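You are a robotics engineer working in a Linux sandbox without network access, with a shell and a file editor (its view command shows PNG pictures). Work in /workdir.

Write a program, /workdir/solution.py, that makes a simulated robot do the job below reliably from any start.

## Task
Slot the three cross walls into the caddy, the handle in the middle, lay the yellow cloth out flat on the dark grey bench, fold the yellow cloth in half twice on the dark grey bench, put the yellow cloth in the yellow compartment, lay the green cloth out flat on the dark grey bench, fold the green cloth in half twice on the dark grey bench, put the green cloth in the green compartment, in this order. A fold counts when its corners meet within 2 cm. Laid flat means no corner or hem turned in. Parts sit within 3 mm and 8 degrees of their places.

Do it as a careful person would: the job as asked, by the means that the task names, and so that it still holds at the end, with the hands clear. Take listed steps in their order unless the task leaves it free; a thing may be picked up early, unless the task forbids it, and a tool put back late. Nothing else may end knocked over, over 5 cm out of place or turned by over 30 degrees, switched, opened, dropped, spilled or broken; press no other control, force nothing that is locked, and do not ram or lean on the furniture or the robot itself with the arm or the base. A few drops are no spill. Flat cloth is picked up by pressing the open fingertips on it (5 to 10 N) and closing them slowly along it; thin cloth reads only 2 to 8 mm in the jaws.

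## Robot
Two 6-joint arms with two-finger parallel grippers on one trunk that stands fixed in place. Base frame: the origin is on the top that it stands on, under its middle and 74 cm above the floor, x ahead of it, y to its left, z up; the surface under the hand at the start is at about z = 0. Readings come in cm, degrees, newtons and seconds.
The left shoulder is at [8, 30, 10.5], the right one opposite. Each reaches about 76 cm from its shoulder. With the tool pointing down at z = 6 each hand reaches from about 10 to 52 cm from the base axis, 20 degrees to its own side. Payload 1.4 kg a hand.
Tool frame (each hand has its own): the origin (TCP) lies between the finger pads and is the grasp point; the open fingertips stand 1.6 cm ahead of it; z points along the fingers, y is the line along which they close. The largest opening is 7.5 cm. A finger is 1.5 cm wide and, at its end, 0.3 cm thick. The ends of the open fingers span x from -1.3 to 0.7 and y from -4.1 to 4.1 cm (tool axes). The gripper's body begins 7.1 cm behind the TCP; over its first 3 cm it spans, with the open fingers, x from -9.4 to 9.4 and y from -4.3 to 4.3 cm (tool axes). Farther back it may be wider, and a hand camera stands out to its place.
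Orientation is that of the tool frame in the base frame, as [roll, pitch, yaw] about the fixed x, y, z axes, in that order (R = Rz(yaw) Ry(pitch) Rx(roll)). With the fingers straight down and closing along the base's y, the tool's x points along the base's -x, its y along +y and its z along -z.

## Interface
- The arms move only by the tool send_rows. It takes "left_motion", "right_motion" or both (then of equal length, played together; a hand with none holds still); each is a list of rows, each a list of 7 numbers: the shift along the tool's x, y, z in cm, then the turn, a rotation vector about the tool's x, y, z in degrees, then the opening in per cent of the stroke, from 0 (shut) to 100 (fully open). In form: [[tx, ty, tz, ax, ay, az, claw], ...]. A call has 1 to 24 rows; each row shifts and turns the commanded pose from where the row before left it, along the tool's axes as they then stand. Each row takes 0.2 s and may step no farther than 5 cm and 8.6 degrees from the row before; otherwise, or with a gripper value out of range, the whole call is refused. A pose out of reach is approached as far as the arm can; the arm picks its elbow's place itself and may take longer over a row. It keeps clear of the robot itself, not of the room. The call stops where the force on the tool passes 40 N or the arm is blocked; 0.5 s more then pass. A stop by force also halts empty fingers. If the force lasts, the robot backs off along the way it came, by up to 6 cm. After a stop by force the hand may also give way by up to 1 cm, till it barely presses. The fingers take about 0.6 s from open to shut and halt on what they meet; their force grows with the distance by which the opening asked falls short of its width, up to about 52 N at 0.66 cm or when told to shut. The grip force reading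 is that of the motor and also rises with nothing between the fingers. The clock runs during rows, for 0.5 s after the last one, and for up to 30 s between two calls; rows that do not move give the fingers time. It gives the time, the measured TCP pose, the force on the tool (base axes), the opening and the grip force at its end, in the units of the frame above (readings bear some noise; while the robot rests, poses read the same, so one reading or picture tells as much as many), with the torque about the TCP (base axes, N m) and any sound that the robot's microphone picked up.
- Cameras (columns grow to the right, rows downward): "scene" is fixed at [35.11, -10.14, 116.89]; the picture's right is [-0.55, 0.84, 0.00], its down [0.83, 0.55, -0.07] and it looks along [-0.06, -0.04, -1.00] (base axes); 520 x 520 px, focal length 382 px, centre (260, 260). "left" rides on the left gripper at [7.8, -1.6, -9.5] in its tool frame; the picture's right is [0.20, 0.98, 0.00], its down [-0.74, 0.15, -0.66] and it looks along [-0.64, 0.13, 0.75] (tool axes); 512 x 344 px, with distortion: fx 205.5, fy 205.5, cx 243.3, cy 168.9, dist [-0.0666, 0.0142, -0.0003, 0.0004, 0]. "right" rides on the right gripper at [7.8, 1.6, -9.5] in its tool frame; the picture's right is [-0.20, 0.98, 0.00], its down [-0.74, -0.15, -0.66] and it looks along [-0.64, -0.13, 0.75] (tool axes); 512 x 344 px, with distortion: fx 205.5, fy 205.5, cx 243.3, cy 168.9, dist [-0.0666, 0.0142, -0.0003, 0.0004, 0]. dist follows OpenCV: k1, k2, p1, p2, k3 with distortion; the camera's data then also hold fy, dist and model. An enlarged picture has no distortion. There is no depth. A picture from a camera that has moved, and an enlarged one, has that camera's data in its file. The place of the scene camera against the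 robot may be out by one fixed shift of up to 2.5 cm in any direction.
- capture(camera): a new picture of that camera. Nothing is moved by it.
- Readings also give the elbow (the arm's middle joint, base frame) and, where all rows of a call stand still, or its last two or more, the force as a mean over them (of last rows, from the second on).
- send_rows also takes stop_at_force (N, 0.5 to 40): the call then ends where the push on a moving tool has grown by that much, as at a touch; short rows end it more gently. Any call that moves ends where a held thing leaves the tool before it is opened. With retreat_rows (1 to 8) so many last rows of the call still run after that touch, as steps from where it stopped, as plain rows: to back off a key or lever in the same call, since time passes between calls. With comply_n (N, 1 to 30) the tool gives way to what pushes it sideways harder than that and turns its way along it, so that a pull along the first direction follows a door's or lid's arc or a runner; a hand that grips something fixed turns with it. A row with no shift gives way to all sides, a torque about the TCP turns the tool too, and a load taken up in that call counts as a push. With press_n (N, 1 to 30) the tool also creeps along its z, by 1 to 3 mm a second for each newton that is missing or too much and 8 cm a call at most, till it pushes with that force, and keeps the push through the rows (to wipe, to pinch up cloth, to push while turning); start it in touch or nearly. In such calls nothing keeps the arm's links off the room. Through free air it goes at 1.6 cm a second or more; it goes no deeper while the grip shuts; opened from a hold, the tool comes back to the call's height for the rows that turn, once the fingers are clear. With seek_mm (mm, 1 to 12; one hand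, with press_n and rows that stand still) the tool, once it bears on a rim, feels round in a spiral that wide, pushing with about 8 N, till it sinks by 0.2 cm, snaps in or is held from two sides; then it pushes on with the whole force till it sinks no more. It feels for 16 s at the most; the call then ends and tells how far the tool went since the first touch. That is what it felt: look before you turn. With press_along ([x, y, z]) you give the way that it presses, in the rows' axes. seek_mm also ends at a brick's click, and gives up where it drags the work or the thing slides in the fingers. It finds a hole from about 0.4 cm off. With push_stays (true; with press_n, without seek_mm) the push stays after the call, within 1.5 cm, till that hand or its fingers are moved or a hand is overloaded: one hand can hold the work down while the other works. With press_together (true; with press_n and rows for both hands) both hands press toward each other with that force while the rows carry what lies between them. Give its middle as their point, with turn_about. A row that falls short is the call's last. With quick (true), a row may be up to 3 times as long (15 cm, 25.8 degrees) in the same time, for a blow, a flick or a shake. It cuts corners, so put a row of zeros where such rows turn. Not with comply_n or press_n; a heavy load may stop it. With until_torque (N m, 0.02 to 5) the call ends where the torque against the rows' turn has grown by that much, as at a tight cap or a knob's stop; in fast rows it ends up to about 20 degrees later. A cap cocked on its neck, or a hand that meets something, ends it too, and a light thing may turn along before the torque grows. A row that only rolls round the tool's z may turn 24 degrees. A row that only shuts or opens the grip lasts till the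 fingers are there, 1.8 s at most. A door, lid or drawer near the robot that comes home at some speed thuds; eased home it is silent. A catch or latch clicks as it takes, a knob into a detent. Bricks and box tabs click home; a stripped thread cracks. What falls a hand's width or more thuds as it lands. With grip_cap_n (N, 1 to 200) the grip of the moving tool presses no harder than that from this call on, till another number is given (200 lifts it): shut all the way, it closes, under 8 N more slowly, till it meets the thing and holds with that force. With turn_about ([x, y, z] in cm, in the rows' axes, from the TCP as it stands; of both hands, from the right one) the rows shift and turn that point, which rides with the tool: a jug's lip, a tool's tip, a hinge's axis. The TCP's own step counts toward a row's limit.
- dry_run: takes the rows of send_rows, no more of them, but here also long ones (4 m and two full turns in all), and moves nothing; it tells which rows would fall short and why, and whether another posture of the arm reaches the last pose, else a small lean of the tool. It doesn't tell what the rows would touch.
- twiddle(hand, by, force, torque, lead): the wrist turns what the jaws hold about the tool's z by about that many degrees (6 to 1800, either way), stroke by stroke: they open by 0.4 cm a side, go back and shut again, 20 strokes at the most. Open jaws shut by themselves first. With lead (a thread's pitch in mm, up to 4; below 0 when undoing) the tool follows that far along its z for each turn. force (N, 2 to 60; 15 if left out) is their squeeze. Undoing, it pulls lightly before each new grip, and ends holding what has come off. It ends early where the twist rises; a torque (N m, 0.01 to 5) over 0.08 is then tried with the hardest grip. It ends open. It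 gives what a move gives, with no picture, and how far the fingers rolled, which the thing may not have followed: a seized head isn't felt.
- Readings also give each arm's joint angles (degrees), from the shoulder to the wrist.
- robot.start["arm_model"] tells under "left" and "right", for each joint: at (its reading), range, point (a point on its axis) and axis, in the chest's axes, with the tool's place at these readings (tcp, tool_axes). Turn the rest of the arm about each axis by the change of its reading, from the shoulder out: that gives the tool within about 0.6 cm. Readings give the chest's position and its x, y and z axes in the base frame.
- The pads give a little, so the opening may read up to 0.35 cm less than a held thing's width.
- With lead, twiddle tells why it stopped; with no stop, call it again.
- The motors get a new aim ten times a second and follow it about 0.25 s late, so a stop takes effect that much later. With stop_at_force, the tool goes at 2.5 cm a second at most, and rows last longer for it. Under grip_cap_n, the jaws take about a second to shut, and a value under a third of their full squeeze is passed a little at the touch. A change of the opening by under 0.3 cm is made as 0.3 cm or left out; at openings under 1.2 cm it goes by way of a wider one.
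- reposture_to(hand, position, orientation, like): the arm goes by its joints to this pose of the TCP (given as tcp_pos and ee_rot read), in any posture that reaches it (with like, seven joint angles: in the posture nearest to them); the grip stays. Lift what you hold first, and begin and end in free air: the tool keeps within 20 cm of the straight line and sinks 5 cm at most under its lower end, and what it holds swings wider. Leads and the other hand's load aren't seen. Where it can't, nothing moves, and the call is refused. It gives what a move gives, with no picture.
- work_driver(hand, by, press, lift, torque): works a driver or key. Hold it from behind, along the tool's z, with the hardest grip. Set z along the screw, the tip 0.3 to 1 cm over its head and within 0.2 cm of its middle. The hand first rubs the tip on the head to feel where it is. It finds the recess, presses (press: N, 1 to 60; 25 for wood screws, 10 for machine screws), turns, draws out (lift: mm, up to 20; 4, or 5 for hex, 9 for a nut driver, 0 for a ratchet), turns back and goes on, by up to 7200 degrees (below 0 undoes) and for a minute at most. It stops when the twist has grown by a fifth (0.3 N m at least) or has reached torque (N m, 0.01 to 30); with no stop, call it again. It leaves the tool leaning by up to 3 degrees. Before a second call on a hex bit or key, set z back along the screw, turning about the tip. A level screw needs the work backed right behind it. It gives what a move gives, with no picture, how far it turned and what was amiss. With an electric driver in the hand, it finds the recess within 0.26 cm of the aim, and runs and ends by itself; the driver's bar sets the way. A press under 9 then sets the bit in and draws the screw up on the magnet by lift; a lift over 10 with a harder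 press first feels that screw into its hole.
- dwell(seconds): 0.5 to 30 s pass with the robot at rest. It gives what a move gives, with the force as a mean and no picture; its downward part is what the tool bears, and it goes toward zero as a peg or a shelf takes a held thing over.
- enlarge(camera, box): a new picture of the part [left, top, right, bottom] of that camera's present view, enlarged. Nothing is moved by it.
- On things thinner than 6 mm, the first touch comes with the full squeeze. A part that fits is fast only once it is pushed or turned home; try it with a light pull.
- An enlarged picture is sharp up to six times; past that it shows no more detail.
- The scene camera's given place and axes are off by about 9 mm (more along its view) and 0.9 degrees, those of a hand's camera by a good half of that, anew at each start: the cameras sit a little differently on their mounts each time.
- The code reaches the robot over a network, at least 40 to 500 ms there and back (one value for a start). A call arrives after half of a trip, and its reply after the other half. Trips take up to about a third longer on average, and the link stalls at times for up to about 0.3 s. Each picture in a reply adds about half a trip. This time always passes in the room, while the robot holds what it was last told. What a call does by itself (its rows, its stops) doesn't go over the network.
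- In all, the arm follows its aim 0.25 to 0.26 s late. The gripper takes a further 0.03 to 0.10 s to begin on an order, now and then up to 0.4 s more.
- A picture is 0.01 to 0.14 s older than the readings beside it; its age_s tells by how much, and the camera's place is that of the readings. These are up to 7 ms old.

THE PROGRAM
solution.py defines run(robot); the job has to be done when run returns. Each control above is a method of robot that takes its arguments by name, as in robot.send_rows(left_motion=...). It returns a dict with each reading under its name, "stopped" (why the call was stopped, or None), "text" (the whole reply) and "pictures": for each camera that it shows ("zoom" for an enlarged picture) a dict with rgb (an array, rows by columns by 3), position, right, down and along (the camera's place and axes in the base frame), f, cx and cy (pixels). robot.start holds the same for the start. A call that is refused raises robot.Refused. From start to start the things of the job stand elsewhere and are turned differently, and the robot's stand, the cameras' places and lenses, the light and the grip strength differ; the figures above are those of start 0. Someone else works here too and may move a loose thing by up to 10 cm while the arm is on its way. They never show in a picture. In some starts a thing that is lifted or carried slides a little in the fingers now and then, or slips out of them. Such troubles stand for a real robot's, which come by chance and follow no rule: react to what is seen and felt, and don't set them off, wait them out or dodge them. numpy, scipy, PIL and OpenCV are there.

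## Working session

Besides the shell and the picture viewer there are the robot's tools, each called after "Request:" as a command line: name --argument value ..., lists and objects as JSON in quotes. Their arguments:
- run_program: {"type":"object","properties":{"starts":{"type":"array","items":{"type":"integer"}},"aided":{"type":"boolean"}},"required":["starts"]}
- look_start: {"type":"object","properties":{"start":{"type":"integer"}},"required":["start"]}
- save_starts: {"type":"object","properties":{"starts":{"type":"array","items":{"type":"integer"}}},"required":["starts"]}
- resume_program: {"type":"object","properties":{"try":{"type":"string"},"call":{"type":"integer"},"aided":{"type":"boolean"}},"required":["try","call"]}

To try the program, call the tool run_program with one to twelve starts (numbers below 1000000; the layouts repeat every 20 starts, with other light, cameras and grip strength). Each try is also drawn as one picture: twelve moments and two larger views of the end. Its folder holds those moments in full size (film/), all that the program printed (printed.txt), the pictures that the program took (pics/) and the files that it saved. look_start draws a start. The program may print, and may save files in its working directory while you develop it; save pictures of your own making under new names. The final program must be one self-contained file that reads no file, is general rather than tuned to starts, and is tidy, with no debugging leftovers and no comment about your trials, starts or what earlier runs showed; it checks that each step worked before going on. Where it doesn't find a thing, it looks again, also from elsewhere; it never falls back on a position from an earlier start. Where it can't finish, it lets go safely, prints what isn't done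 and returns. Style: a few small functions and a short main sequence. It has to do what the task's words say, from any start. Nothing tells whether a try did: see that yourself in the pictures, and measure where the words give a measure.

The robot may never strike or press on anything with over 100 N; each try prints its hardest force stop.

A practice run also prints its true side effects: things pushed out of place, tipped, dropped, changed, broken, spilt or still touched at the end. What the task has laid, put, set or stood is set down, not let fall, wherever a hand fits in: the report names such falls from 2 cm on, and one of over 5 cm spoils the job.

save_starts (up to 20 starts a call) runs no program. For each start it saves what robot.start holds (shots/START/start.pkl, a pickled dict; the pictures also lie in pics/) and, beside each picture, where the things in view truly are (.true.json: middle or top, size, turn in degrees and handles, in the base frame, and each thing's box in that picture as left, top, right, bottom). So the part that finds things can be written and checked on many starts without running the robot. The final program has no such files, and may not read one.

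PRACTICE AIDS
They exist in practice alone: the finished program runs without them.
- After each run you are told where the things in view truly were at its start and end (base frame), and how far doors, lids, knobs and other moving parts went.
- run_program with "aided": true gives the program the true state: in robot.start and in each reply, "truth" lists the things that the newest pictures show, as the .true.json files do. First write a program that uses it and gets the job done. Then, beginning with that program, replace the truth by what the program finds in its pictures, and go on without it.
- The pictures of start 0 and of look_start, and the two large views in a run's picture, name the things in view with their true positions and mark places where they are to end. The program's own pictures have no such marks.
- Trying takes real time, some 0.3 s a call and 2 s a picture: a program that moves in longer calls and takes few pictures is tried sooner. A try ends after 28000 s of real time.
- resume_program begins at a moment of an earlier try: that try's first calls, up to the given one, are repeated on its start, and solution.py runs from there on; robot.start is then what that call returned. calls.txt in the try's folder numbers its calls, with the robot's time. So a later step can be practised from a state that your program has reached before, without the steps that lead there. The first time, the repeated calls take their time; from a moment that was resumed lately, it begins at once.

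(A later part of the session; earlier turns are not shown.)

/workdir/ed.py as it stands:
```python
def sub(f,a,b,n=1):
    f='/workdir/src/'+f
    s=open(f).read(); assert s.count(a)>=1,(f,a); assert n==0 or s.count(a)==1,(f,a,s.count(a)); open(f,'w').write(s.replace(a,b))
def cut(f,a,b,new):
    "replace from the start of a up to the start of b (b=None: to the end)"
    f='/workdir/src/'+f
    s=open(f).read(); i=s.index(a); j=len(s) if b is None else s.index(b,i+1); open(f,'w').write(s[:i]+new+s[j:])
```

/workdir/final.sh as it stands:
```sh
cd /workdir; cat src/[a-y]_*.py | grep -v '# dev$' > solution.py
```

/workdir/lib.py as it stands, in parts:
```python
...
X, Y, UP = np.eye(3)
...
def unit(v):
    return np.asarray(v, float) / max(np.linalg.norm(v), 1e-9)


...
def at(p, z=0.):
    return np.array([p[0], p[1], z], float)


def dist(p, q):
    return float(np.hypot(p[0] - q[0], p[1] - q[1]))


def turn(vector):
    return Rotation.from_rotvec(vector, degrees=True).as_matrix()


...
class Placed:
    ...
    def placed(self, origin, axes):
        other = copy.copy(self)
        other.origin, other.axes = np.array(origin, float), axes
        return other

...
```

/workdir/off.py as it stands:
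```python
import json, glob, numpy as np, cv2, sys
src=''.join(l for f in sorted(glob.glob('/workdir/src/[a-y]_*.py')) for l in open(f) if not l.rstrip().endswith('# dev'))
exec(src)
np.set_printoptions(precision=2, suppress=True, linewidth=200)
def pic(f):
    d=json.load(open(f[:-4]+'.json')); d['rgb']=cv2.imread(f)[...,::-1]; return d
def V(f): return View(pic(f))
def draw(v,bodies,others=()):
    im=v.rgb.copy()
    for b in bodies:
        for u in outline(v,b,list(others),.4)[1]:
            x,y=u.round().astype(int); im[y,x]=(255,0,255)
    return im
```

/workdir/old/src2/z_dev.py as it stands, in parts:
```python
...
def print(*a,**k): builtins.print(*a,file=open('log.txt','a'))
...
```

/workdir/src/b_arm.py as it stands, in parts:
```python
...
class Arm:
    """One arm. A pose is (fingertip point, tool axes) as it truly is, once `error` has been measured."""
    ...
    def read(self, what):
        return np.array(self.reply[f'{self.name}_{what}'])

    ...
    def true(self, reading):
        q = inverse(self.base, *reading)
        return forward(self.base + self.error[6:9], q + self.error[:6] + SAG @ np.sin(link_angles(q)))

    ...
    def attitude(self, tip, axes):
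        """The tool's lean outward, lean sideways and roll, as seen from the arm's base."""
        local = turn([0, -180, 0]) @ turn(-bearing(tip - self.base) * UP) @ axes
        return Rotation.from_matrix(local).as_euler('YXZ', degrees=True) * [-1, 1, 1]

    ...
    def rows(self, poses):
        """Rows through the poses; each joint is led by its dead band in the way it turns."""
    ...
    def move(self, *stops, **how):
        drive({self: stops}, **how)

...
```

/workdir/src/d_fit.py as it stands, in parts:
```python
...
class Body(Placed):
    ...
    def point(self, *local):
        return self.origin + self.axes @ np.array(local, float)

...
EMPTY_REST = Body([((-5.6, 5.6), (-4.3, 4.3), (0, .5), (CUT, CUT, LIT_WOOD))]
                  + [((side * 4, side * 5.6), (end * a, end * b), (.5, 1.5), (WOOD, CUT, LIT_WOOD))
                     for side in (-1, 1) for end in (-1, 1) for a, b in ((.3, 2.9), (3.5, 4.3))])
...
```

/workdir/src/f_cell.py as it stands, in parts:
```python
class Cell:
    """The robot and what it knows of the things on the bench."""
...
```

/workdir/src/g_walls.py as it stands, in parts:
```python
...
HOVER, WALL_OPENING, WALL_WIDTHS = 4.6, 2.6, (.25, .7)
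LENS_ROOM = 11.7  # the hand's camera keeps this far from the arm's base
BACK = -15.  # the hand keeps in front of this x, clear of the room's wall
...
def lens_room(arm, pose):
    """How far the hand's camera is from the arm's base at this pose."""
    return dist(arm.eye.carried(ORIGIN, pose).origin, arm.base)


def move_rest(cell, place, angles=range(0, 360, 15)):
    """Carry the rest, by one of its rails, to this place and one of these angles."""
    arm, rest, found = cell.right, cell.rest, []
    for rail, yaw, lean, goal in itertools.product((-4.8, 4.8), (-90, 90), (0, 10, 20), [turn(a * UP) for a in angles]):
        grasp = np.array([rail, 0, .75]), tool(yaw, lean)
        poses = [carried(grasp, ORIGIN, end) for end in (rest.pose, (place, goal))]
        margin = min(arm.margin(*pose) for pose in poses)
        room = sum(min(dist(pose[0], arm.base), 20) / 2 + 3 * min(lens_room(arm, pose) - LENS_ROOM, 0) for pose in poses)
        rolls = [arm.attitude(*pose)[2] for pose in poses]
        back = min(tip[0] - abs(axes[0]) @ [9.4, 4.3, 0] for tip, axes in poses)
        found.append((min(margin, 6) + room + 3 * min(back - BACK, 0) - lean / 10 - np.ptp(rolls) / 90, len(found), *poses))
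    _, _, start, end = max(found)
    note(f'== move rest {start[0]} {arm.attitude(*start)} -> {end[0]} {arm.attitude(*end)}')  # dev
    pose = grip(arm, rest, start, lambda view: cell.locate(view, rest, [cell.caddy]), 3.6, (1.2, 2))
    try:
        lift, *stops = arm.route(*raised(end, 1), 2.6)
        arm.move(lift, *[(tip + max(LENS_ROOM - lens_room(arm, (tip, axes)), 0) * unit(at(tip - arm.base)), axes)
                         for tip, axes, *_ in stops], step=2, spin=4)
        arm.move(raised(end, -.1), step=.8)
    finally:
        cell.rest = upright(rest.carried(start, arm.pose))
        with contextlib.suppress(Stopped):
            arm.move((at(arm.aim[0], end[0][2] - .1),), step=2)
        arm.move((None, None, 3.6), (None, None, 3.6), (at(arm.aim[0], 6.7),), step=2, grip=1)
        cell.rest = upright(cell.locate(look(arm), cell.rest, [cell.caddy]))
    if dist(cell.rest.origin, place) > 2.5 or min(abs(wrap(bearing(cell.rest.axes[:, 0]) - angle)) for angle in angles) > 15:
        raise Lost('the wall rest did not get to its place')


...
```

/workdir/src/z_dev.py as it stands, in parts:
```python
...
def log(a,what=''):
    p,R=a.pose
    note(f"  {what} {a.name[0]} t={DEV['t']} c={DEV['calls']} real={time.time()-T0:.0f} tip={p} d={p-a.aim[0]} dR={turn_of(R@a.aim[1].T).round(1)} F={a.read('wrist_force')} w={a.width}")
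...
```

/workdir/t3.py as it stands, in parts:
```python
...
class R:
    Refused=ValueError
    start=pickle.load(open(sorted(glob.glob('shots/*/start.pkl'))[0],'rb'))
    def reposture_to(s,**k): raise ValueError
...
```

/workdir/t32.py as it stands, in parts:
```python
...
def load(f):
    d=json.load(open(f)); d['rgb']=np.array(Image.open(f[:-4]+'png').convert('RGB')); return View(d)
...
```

View /workdir/m1.png

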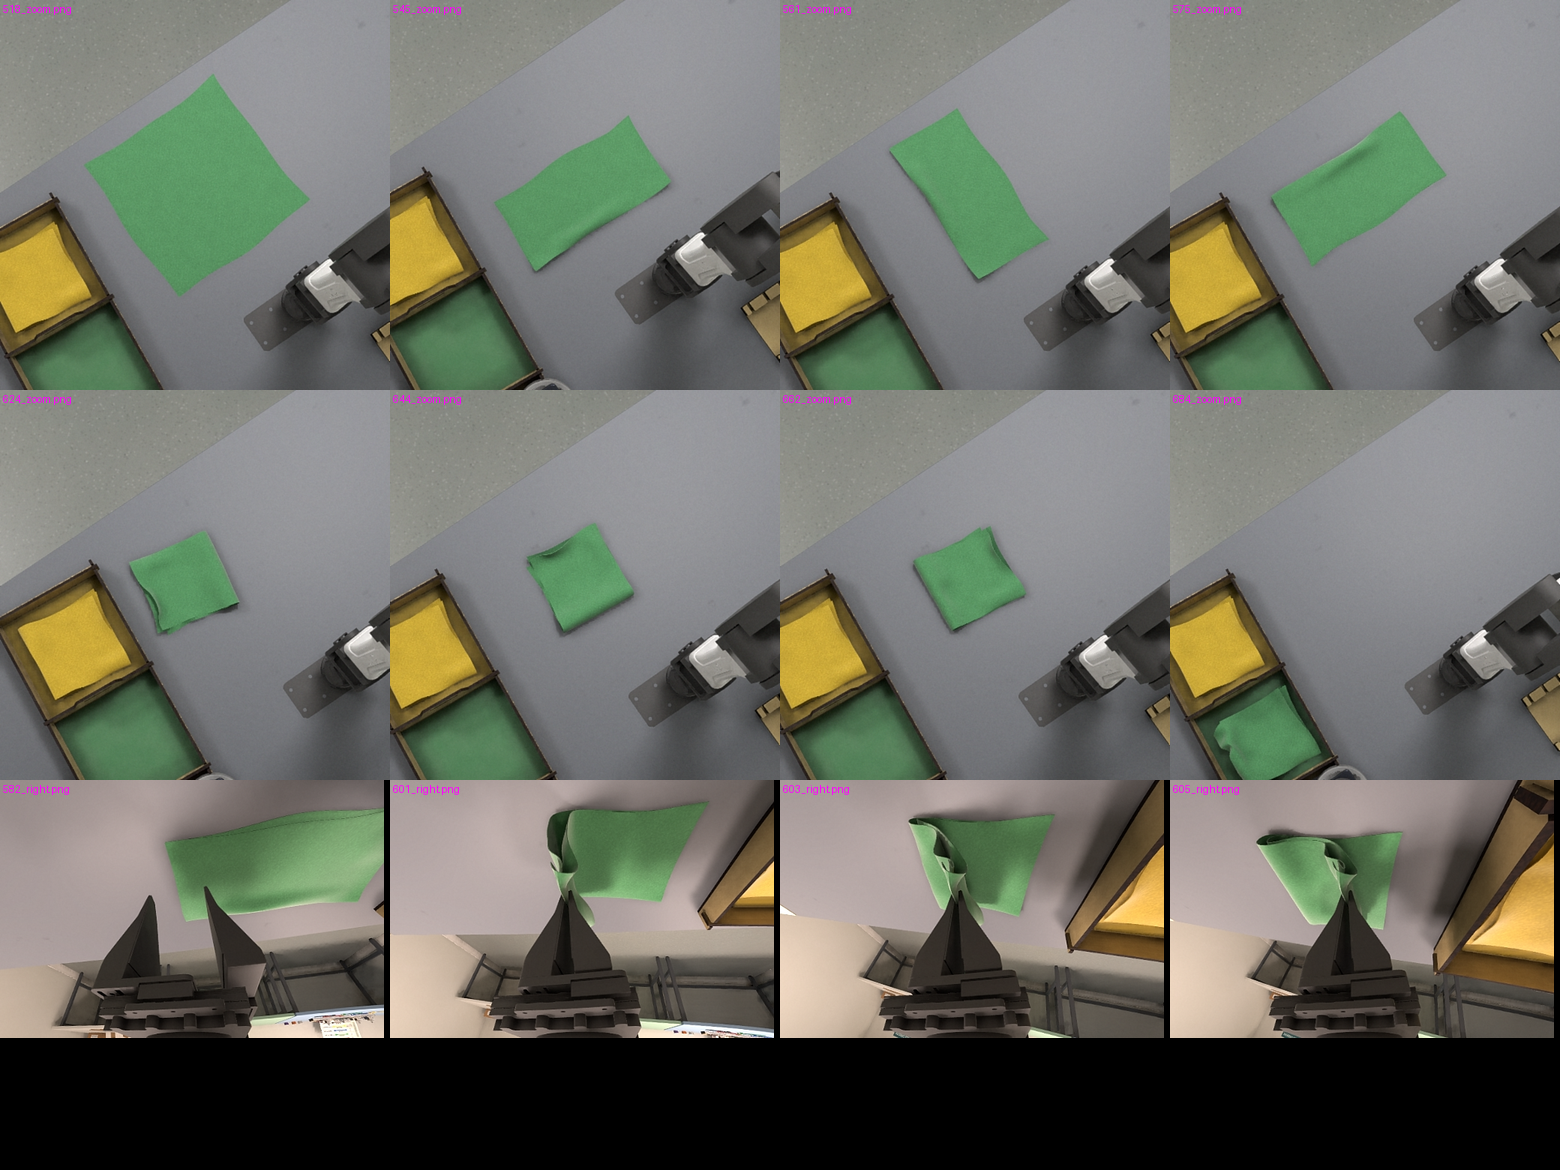

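```bash
cd /workdir; P=runs/086_start305; ls $P/film; python3 - <<'E'
import cv2,numpy as np,glob
P='runs/086_start305'
a=cv2.imread(P+'/pics/684_zoom.png')[330:520,0:260]; a=cv2.resize(a,None,fx=3,fy=3,interpolation=cv2.INTER_CUBIC)
b=cv2.imread(P+'/pics/662_zoom.png')[140:330,130:390]; b=cv2.resize(b,None,fx=3,fy=3,interpolation=cv2.INTER_CUBIC)
cv2.imwrite('m1.png',np.hstack([b,a]))
E
grep -h "^   done\|^   pinched\|^   under\|## green_in\|## yellow_in" runs/085_start20[0-3]/log.txt | cut -c1-200 | tail -40
```

```text
00_0s.png
01_46s.png
02_82s.png
03_141s.png
04_232s.png
05_301s.png
06_447s.png
07_582s.png
08_694s.png
09_795s.png
10_934s.png
11_1099s.png
   done     w [0.   3.04] d [0.9 1.  1.1 1.3 1.3 1.5] P [-14.9  -6.8   0.2] [-15.4  -6.3   0.8] [-14.2  -6.3   1.2] [-14.1  -6.2   0.1]
## green_in call 469 t=806.0
   under    w [3.18 7.49] d [1.  1.  1.1 1.2 1.3 1.5] P [-4.7 -6.4  0.2] [-5.4 -5.8  0.8] [-4.2 -5.6  1.2] [-4.  -5.6  0.1]
   pinched  w [0.24 7.49] d [0.9 0.9 1.  1.2 1.2 1.4] P [-4.7 -6.3  0.2] [-5.3 -5.8  0.8] [-4.1 -5.6  1.1] [-4.  -5.6  0.1]
   done     w [1.78 7.49] d [1.1 1.2 1.2 1.3 1.6 1.7] P [-7.5 -6.7  0.7] [-7.9 -5.7  1.4] [-6.7 -5.6  1.7] [-6.6 -6.   0.6]
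   pinched  w [0.17 0.23] d [23.9 24.3 28.1 28.2 36.7 37.5] P [ 12.7 -14.7   0.1] [12.5 13.5  0.1] [-11.8  13.6   0.1] [-11.2 -14.5   0.3]
   done     w [2.98 3.02] d [ 0.4  1.  27.6 27.7 28.  28.1] P [ -0.7 -14.7   0.1] [-0.2 13.4  0.2] [-0.6 13.3  0.1] [ -1.6 -14.3   0.1]
   pinched  w [0.  0.3] d [ 0.9  1.  24.4 24.6 25.3 25.5] P [-14.   -7.    0.2] [11.5 -6.4  0.6] [10.6 -6.2  0.1] [-13.8  -6.1   0. ]
   done     w [0. 3.] d [0.8 0.9 0.9 1.1 1.2 1.5] P [-14.9  -6.8   0.2] [-15.2  -6.    0.3] [-14.1  -5.7   0.8] [-14.3  -5.9   0.1]
## yellow_in call 298 t=561.4
   under    w [3.2 7.5] d [0.8 0.8 0.9 1.  1.2 1.6] P [-5.5 -6.9  0.2] [-5.7 -6.2  0.4] [-4.7 -5.7  0.8] [-4.9 -6.1  0.1]
   pinched  w [0.25 7.5 ] d [0.7 0.8 0.8 1.1 1.2 1.5] P [-5.5 -6.9  0.2] [-5.6 -6.2  0.3] [-4.6 -5.8  0.8] [-4.8 -6.1  0.1]
   done     w [1.75 7.5 ] d [0.8 0.9 0.9 1.1 1.2 1.7] P [-7.7 -6.9  0.7] [-7.7 -6.1  0.9] [-6.6 -5.8  1.3] [-6.9 -6.2  0.6]
   pinched  w [0.2 0.2] d [23.7 23.8 28.1 28.1 36.3 37.3] P [ 12.5 -14.6   0.1] [11.6 13.5  0.1] [-12.2  13.5   0.1] [-11.4 -14.6   0.1]
   done     w [3. 3.] d [ 0.3  0.8 27.7 27.7 28.1 28.2] P [ -0.9 -14.9   0.2] [-1.  13.3  0.1] [-1.3 13.3  0.1] [ -1.6 -14.4   0.1]
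   pinched  w [0.  0.3] d [ 0.8  0.9 24.7 25.2 25.4 25.9] P [-13.9  -7.1   0.2] [11.9 -6.9  0.5] [11.3 -6.6  0.1] [-13.5  -6.4   0. ]
   done     w [0.   2.98] d [0.9 0.9 1.1 1.2 1.3 1.5] P [-14.5  -7.    0.2] [-15.   -5.9   0.5] [-14.1  -5.7   0.8] [-13.8  -6.4   0.1]
## green_in call 505 t=994.3
   under    w [3.17 7.45] d [0.9 1.1 1.2 1.2 1.3 1.6] P [-4.7 -7.2  0.2] [-5.2 -6.3  0.3] [-4.2 -5.8  0.8] [-4.  -6.7  0.1]
   pinched  w [0.25 7.47] d [0.9 1.1 1.1 1.2 1.3 1.7] P [-4.7 -7.2  0.2] [-5.1 -6.2  0.3] [-4.1 -5.8  0.8] [-4.  -6.7  0.1]
   done     w [1.85 7.47] d [0.9 1.  1.1 1.1 1.1 1.7] P [-7.  -7.5  0.7] [-7.1 -6.5  0.9] [-6.2 -6.1  1.3] [-6.2 -7.   0.6]
   pinched  w [0.2  0.21] d [23.7 24.  28.1 28.2 36.5 37.4] P [ 12.6 -14.3   0.1] [12.1 13.9  0.1] [-11.9  13.9   0.1] [-11.1 -14.2   0.3]
   done     w [3.04 3.01] d [ 0.2  0.9 27.6 27.7 28.1 28.2] P [ -0.8 -14.4   0.1] [-0.7 13.8  0.2] [-0.9 13.8  0.1] [ -1.5 -13.8   0.1]
   pinched  w [0.   0.29] d [ 0.9  1.9 25.  25.5 26.  26.4] P [-14.1  -6.9   0.2] [12.3 -5.6  1.8] [11.4 -5.7  0.1] [-13.7  -6.1   0. ]
   done     w [0.   3.04] d [0.4 0.7 0.7 0.9 1.1 1.3] P [-15.1  -6.6   0.2] [-15.4  -6.5   0.4] [-14.5  -6.4   0.4] [-14.3  -5.8   0.1]
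## yellow_in call 311 t=479.4
   under    w [3.16 7.49] d [0.4 0.6 0.7 0.9 1.  1.3] P [-5.5 -6.5  0.2] [-5.8 -6.5  0.4] [-5.  -6.2  0.5] [-4.7 -5.9  0.1]
   pinched  w [0.18 7.5 ] d [0.2 0.5 0.9 1.  1.  1.1] P [-5.5 -6.5  0.2] [-5.6 -6.5  0.4] [-4.7 -6.2  0.5] [-4.7 -5.9  0.1]
   done     w [3.23 7.5 ] d [0.2 0.5 0.9 1.  1.  1.1] P [-5.5 -6.5  0.2] [-5.6 -6.5  0.4] [-4.7 -6.2  0.5] [-4.7 -5.9  0.1]
   under    w [3.21 7.49] d [0.2 0.5 0.9 0.9 1.  1. ] P [-5.2 -6.2  0.2] [-5.3 -6.1  0.3] [-4.4 -5.9  0.5] [-4.4 -5.6  0.1]
   pinched  w [0.22 7.5 ] d [0.2 0.5 0.9 1.  1.  1.1] P [-5.2 -6.2  0.2] [-5.3 -6.2  0.4] [-4.4 -5.9  0.5] [-4.4 -5.6  0.1]
   done     w [1.83 7.5 ] d [0.4 0.6 0.9 1.  1.2 1.2] P [-8.3 -5.4  0.8] [-8.  -5.5  1. ] [-7.1 -5.4  1. ] [-7.2 -5.   0.6]
   pinched  w [0.18 0.21] d [23.9 24.2 28.1 28.1 36.5 37.5] P [ 12.  -14.8   0.1] [11.9 13.4  0.1] [-12.3  13.8   0.1] [-11.9 -14.3   0.1]
   done     w [3.01 2.97] d [ 0.3  1.  27.6 27.7 28.1 28.2] P [ -1.5 -15.    0.2] [-0.6 13.1  0.1] [-0.9 13.2  0.1] [ -2.4 -14.5   0.1]
   pinched  w [0.   0.34] d [ 0.9  1.5 25.  25.5 26.  26.5] P [-13.9  -7.    0.2] [12.6 -6.   1.2] [11.6 -6.   0.1] [-13.4  -6.3   0. ]
   done     w [0.   3.04] d [0.5 0.7 0.9 0.9 1.  1.4] P [-14.6  -6.9   0.2] [-14.9  -7.2   0.6] [-14.1  -6.8   0.7] [-13.9  -6.2   0.1]
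## green_in call 556 t=907.5
   under    w [3.22 7.49] d [0.4 0.7 0.8 0.9 1.1 1.4] P [-5.3 -6.3  0.2] [-5.6 -6.4  0.5] [-4.8 -6.1  0.7] [-4.5 -5.6  0.1]
   pinched  w [0.21 7.5 ] d [0.4 0.8 0.8 0.9 1.1 1.4] P [-5.3 -6.3  0.2] [-5.5 -6.5  0.5] [-4.7 -6.1  0.7] [-4.5 -5.6  0.1]
   done     w [1.78 7.5 ] d [0.6 0.8 0.9 1.2 1.4 1.4] P [-8.5 -5.8  0.7] [-8.3 -6.   1.2] [-7.4 -5.8  1.2] [-7.2 -5.3  0.6]
```

View /workdir/m1.png

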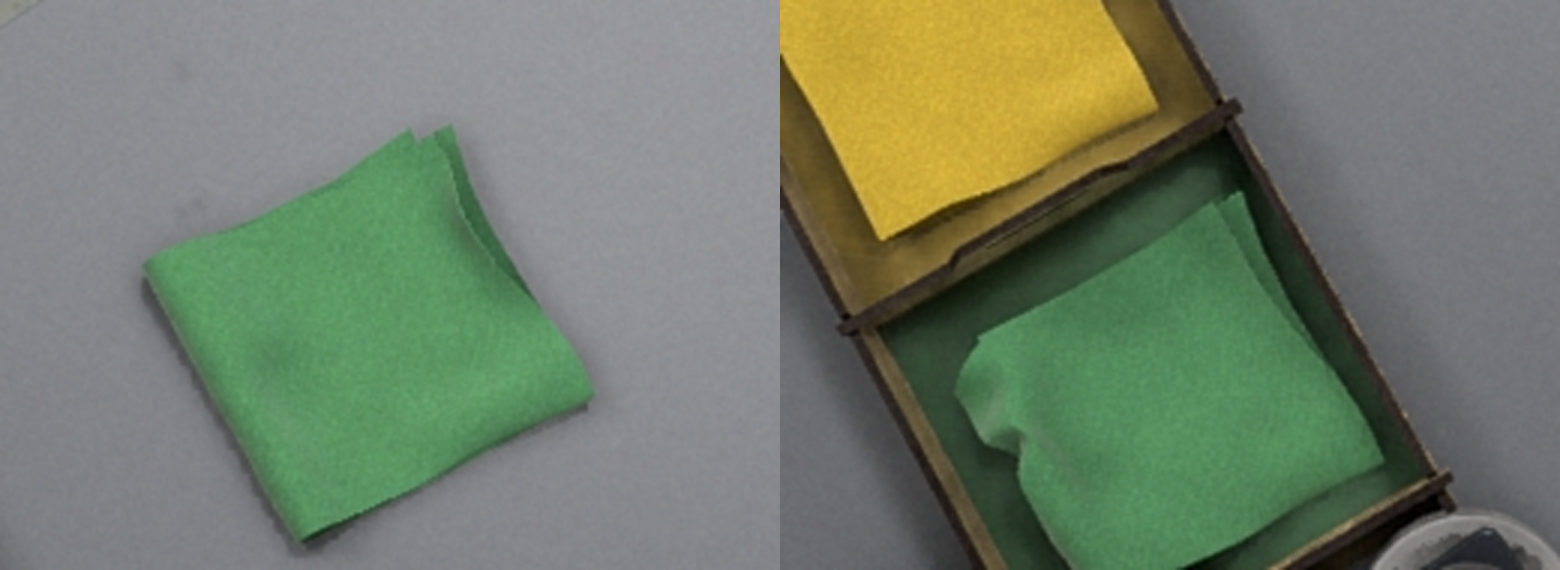

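```bash
cd /workdir; python3 - <<'E'
import cv2,numpy as np,glob
P='runs/086_start305/pics/'
def c(n,x,y,s=200,k=2.6): return cv2.resize(cv2.imread(P+n)[y:y+s,x:x+s],(520,520),interpolation=cv2.INTER_CUBIC)
r1=np.hstack([c('545_zoom.png',130,130,260),c('561_zoom.png',120,130,260),c('575_zoom.png',120,120,260)])
r2=np.hstack([c('624_zoom.png',150,160,180),c('644_zoom.png',160,160,180),c('662_zoom.png',160,165,180)])
cv2.imwrite('m1.png',np.vstack([r1,r2]))
E
cat runs/086_start305/pics/684_zoom.json | head -c 600; grep -c . runs/086_start305/calls.txt
```

```text
{"position": [11.58, -5.1, 115.7], "right": [-0.5704, -0.8213, 0.0], "down": [-0.8134, 0.5649, -0.139], "along": [0.1142, -0.0793, -0.9903], "f": 835.7, "cx": 203.8, "cy": 320.6, "age_s": 0.047}643
```

View /workdir/m1.png

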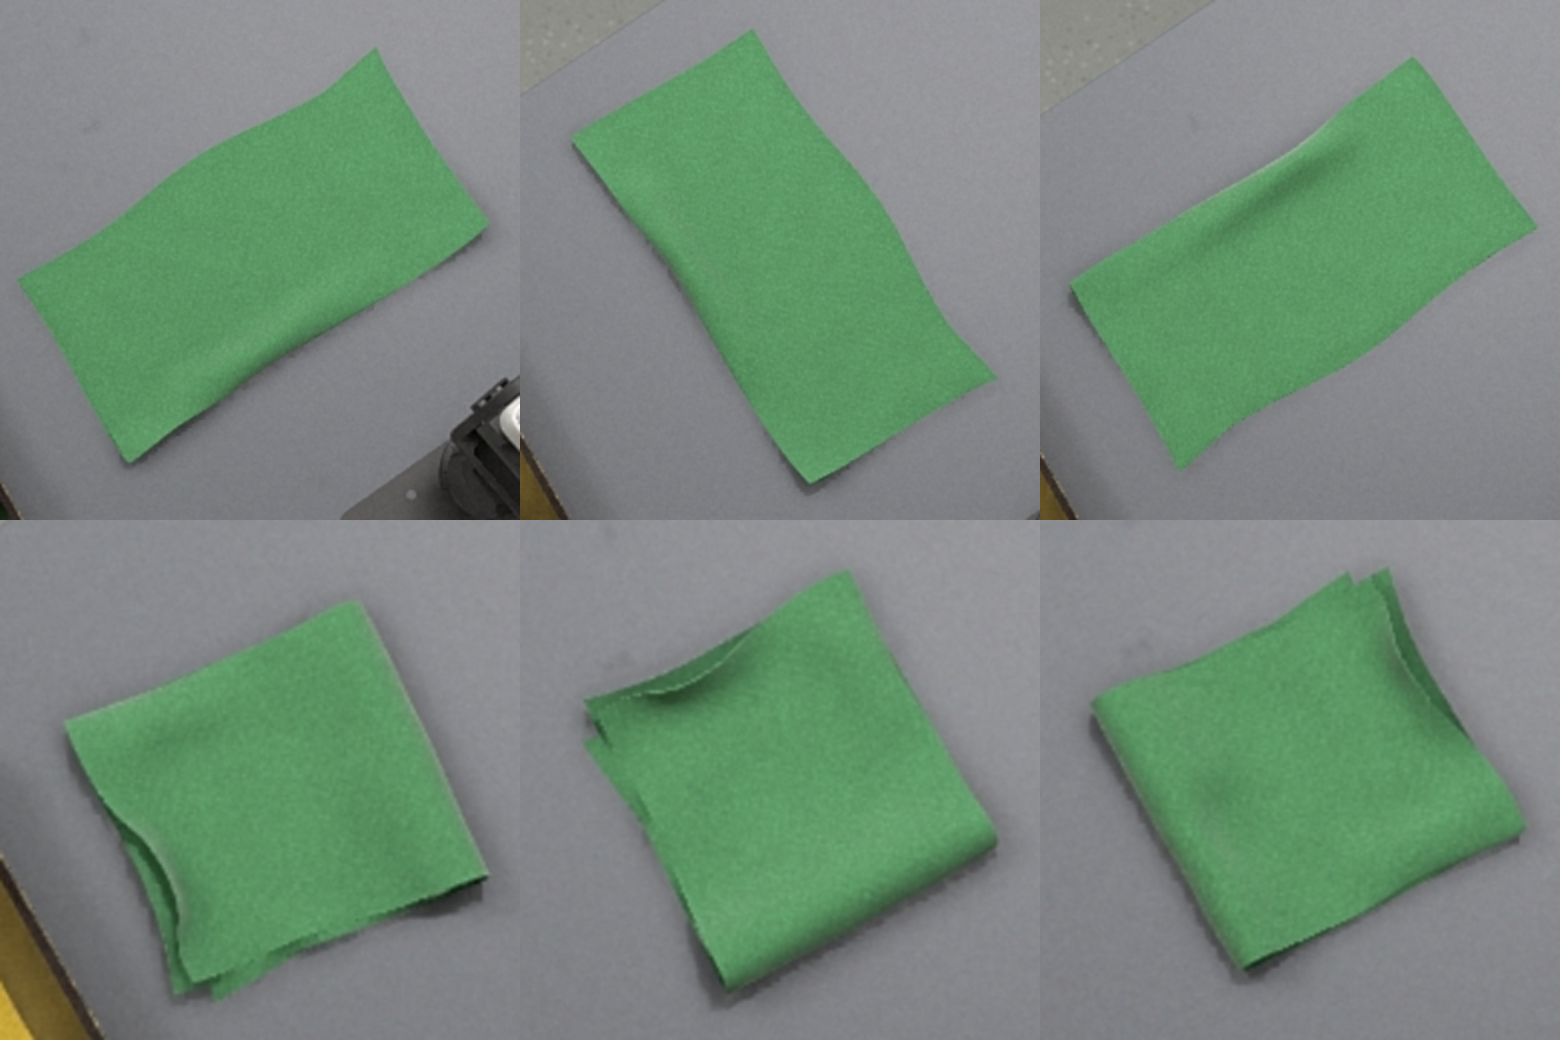

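```bash
cd /workdir; PYTHONPATH=. python3 - <<'E'
from ed import *
sub('g_walls.py',"LENS_ROOM = 11.7  # the hand's camera keeps this far from the arm's base","LENS_ROOM, TIP_ROOM = 11.7, 17.  # how far the hand's camera and fingers keep from the arm's base while they carry the rest")
sub('g_walls.py','''def move_rest(cell''','''def kept_off(arm, tip, axes, *_):
    """The pose, moved out from the arm's base as far as the hand needs."""
    lack = max(LENS_ROOM - lens_room(arm, (tip, axes)), TIP_ROOM - dist(tip, arm.base), 0)
    return tip + lack * unit(at(tip - arm.base)), axes


def move_rest(cell''')
sub('g_walls.py','''        arm.move(lift, *[(tip + max(LENS_ROOM - lens_room(arm, (tip, axes)), 0) * unit(at(tip - arm.base)), axes)
                         for tip, axes, *_ in stops], step=2, spin=4)
''','''        arm.move(lift, *[kept_off(arm, *stop) for stop in stops], step=2, spin=4)
''')
sub('g_walls.py','''        rolls = [arm.attitude''','''        room += min(dist(cell.home.point(rail, 0, 0), arm.base), TIP_ROOM)
        rolls = [arm.attitude''')
E
python3 - <<'E'
import glob,re
n=0
for f in sorted(glob.glob('/workdir/runs/0[5-8]*/log.txt')):
    t=open(f).read()
    if '== slot' not in t: continue
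    n+=t.count('== slot')
    part=t.split('## yellow')[0]
    L=part.split('\n')
    for i,l in enumerate(L):
        if 'left the tool' in l and 'STOP' in l: print(f[14:28],l[:60],'| prev:',L[i-1][:90],'| next:',[x[:50] for x in L[i+1:i+3]])
print(n)
E
cat mockr.py | head -40
```

```text
058_start29/lo    STOP 104 stopped in row 5 (right hand): the held thing le | prev:   gripped r t=185.6 c=103 real=264 tip=[ 18.52 -14.47   0.73] d=[ 0.08  0.17 -0.25] dR=[0. | next: ['Traceback (most recent call last):', '  File "solution.py", line 1481, in run']
058_start34/lo    STOP 113 stopped in row 1 (right hand): the held thing le | prev:   gripped r t=219.4 c=110 real=272 tip=[ 31.4  -14.     0.76] d=[ 0.15 -0.03 -0.18] dR=[ 0 | next: ['Traceback (most recent call last):', '  File "solution.py", line 1481, in run']
061_start23/lo    STOP 315 stopped in row 6 (right hand): the held thing le | prev:   gripped r t=546.7 c=314 real=773 tip=[ 21.44 -13.94   0.79] d=[ 0.05  0.26 -0.15] dR=[ 0 | next: ['   SHIFT wall rest [ 27.5 -15.6  72. ] [ 28.  -17.', '   locate share 0.19 moved [0.81 2.8  0.14] [ 0.01']
061_start25/lo    STOP 97 stopped (right hand): the held thing left the too | prev: RETRY seat_wall Lost('the wall is not to be seen') | next: ['   locate share 0.57 moved [ 0.01 -0.6  -0.09] [0.', '   watch share 0.49 [ 0.01 -0.12 -0.16] [-0.15  0.']
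062_start53/lo    STOP 273 stopped in row 6 (right hand): the held thing le | prev:   gripped r t=381.3 c=272 real=511 tip=[ 25.99 -18.42   1.02] d=[0.3  0.24 0.02] dR=[ 0.7  | next: ['   SHIFT wall rest [ 29.  -16.1 119. ] [ 30.6 -18.', '   locate share 0.29 moved [0.06 4.06 0.1 ] [ 0.  ']
070_start64/lo    STOP 54 stopped in row 5 (right hand): the held thing lef | prev:   gripped r t=114.2 c=53 real=202 tip=[ 27.65 -21.19   0.85] d=[0.17 0.22 0.01] dR=[ 0.6 - | next: ['   SHIFT wall rest [ 23.1 -24.  127. ] [ 24.1 -23.', '   locate share 0.48 moved [-1.76 -0.85  0.08] [ 0']
072_start84/lo    STOP 53 stopped in row 8 (right hand): the held thing lef | prev:   gripped r t=118.0 c=52 real=183 tip=[ 27.74 -21.21   0.85] d=[0.15 0.13 0.02] dR=[ 0.3 - | next: ['   SHIFT wall rest [ 23.1 -24.  127. ] [ 26.5 -21.', '   locate share 0.60 moved [-2.   -1.21  0.02] [-0']
079_start141/l    STOP 124 stopped in row 2 (right hand): the held thing le | prev:   align off [1.38 0.67 2.73] true [ 0.39 -0.58  7.55] yaw -1 tilt 1 z [7.8, 11.8] caddy [3 | next: ["RETRY seat_wall Slipped('stopped in row 2 (right h", '   locate share 0.57 moved [-0.3   0.26 -0.03] [ 0']
080_start160/l    STOP 57 stopped in row 4 (right hand): the held thing lef | prev:    watch share 0.61 [-0.16 -0.03  0.03] [0.02 0.09 0.45] | next: ['   STOP 58 stopped (right hand): the held thing le', "RETRY seat_wall Slipped('stopped in row 4 (right h"]
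080_start160/l    STOP 58 stopped (right hand): the held thing left the too | prev:    STOP 57 stopped in row 4 (right hand): the held thing left the tool; the commanded pose | next: ["RETRY seat_wall Slipped('stopped in row 4 (right h", '   locate share 0.53 moved [-0.06 -0.33 -0.05] [-0']
084_start188/l    STOP 110 stopped in row 14 (right hand): the held thing l | prev:   gripped r t=162.6 c=109 real=224 tip=[ 16.42 -15.75   0.9 ] d=[ 0.02  0.32 -0.14] dR=[ 0 | next: ['   SHIFT wall rest [ 21.5 -15.  113. ] [ 26.7 -25.', '   locate share 0.62 moved [-1.24  3.    0.15] [ 0']
084_start195/l    STOP 116 stopped in row 13 (right hand): the held thing l | prev:   gripped r t=172.8 c=115 real=245 tip=[ 29.44 -16.51   0.85] d=[ 0.17  0.25 -0.04] dR=[ 0 | next: ['   SHIFT wall rest [ 33.2 -16.3  98. ] [ 34.4 -31.', '   locate share 0.68 moved [0.54 4.76 0.02] [-0.1 ']
085_start201/l    STOP 134 stopped in row 13 (right hand): the held thing l | prev:   gripped r t=193.9 c=133 real=304 tip=[ 16.99 -11.52   0.96] d=[ 0.08  0.35 -0.1 ] dR=[ 0 | next: ['   SHIFT wall rest [ 20.9 -14.6  65. ] [ 26.4 -25.', '   locate share 0.06 moved [ 0.31  2.65 -0.  ] [-0']
087_start310/l    STOP 191 stopped in row 3 (right hand): the held thing le | prev:   align off [0.02 0.21 0.4 ] true [ 0.1  -0.07  4.95] yaw 0 tilt 0 z [5.5, 9.0] caddy [25. | next: ['TROUBLE Traceback (most recent call last):', '  File "solution.py", line 1869, in main']
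557
import sys,pickle,os,numpy as np
from mock import Mock
g={}; exec(open('solution.py').read(),g); m=Mock(int(sys.argv[1]))
os.makedirs('/tmp/mock',exist_ok=True); os.chdir('/tmp/mock'); os.system('rm -f *')
r0=g['restore']
def restore(robot,run,name):
    cell,e=r0(robot,run,name)
    for a in cell.arms: m.r.update({k:v for k,v in a.reply.items() if k.startswith(a.name)})
    return cell,e
g['restore']=restore
def see(cell,colour,expected,toward=0.):
    cell.stand_aside(); s=eval(sys.argv[2]) if len(sys.argv)>2 else (28,14)
    pts=g['ground_grid']((-s[0]/2,-s[1]/2),(s[0]/2,s[1]/2),.2).reshape(-1,3)+expected
    return g['Patch'](cell.scene,pts,toward)
g['see_cloth']=see; g['sight_corners']=lambda a,c,C:C
g['run'](m); print(''.join(l for l in open('log.txt') if 'level' not in l and 'touch' not in l and ' P [' not in l)[-1500:])
```

```bash
cd /workdir; cat > t40.py <<'E'
from off import *
import pickle,glob
class R:
    Refused=RuntimeError
    def __init__(s,st): s.start=st
    def reposture_to(s,**k): raise RuntimeError
st=pickle.load(open(sorted(glob.glob('shots/*/start.pkl'))[0],'rb'))
cell=Cell(R(st)); arm=cell.right
class Done(Exception): pass
import off
G=move_rest.__globals__
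def fake_grip(arm,holder,pose,*a):
    arm.aim=pose; DEVS['start']=pose; return pose
G['grip']=fake_grip; DEVS={}
def fake_send(rows,**o):
    DEVS.setdefault('rows',[]).append(len(rows[arm]))
G['send']=fake_send
Arm.pose=property(lambda s:s.aim if hasattr(s,'aim') else s.true(s.reading))
G['look']=lambda a:None
cell.locate=lambda v,b,o:b
for c,yaw,moved in [((23.1,-24),127,((30,-19.5),130)),((30.7,-18.9),127,None),((24.7,-14.3),86,None),((21.5,-15),113,None),((29.1,-21.5),57,None),((20.9,-14.6),65,None),((33.2,-16.3),98,None),((23.1,-24),127,None),((20,-20),90,None)]:
    cell.home=cell.rest=EMPTY_REST.placed(at(c),turn((yaw-90)*UP))
    if moved: cell.rest=EMPTY_REST.placed(at(moved[0]),turn((moved[1]-90)*UP))
    out=[]
    for place,ang in ((at(arm.base-[16,10.7,0]),range(0,360,15)),(at(c),[yaw-90])):
        move_rest(cell,place,ang); s=DEVS['start']
        out.append(f"start r {dist(s[0],arm.base):.1f} roll {arm.attitude(*s)[2]:.0f} end r {dist(arm.aim[0],arm.base):.1f} roll {arm.attitude(*arm.aim)[2]:.0f}")
    print(c,yaw,out,cell.rest.origin)
E
python3 t40.py; bash final.sh; python3 lint.py
```

```text
(23.1, -24) 127 ['start r 30.8 roll 76 end r 14.8 roll -65', 'start r 14.8 roll -65 end r 22.7 roll 76'] [ 23.1 -24.    0. ]
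(30.7, -18.9) 127 ['start r 22.4 roll -106 end r 14.5 roll -85', 'start r 14.5 roll -85 end r 22.4 roll -106'] [ 30.7 -18.9   0. ]
(24.7, -14.3) 86 ['start r 21.2 roll -37 end r 14.8 roll -65', 'start r 14.8 roll -65 end r 21.2 roll -37'] [ 24.7 -14.3   0. ]
(21.5, -15) 113 ['start r 17.2 roll -63 end r 14.8 roll -65', 'start r 14.8 roll -65 end r 17.2 roll -63'] [ 21.5 -15.    0. ]
(29.1, -21.5) 57 ['start r 22.1 roll -27 end r 14.8 roll -65', 'start r 14.8 roll -65 end r 22.1 roll -27'] [ 29.1 -21.5   0. ]
(20.9, -14.6) 65 ['start r 20.4 roll -6 end r 14.8 roll -65', 'start r 14.8 roll -65 end r 20.4 roll -6'] [ 20.9 -14.6   0. ]
(33.2, -16.3) 98 ['start r 26.0 roll -68 end r 14.8 roll -65', 'start r 14.8 roll -65 end r 26.0 roll -68'] [ 33.2 -16.3   0. ]
(23.1, -24) 127 ['start r 22.7 roll 76 end r 14.8 roll -65', 'start r 14.8 roll -65 end r 22.7 roll 76'] [ 23.1 -24.    0. ]
(20, -20) 90 ['start r 21.3 roll 118 end r 14.8 roll -65', 'start r 14.8 roll -65 end r 21.3 roll 118'] [ 20. -20.   0.]
UNDEFINED side in top
UNDEFINED x in top
UNDEFINED z in top
UNDEFINED end in top
UNDEFINED a in top
UNDEFINED b in top
unused globals []
lines 1651 longest 136 dev []
```

```bash
cd /workdir; cp -r src old/src23; cp solution.py old/tidy2.py
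```

```text
(no output)
```

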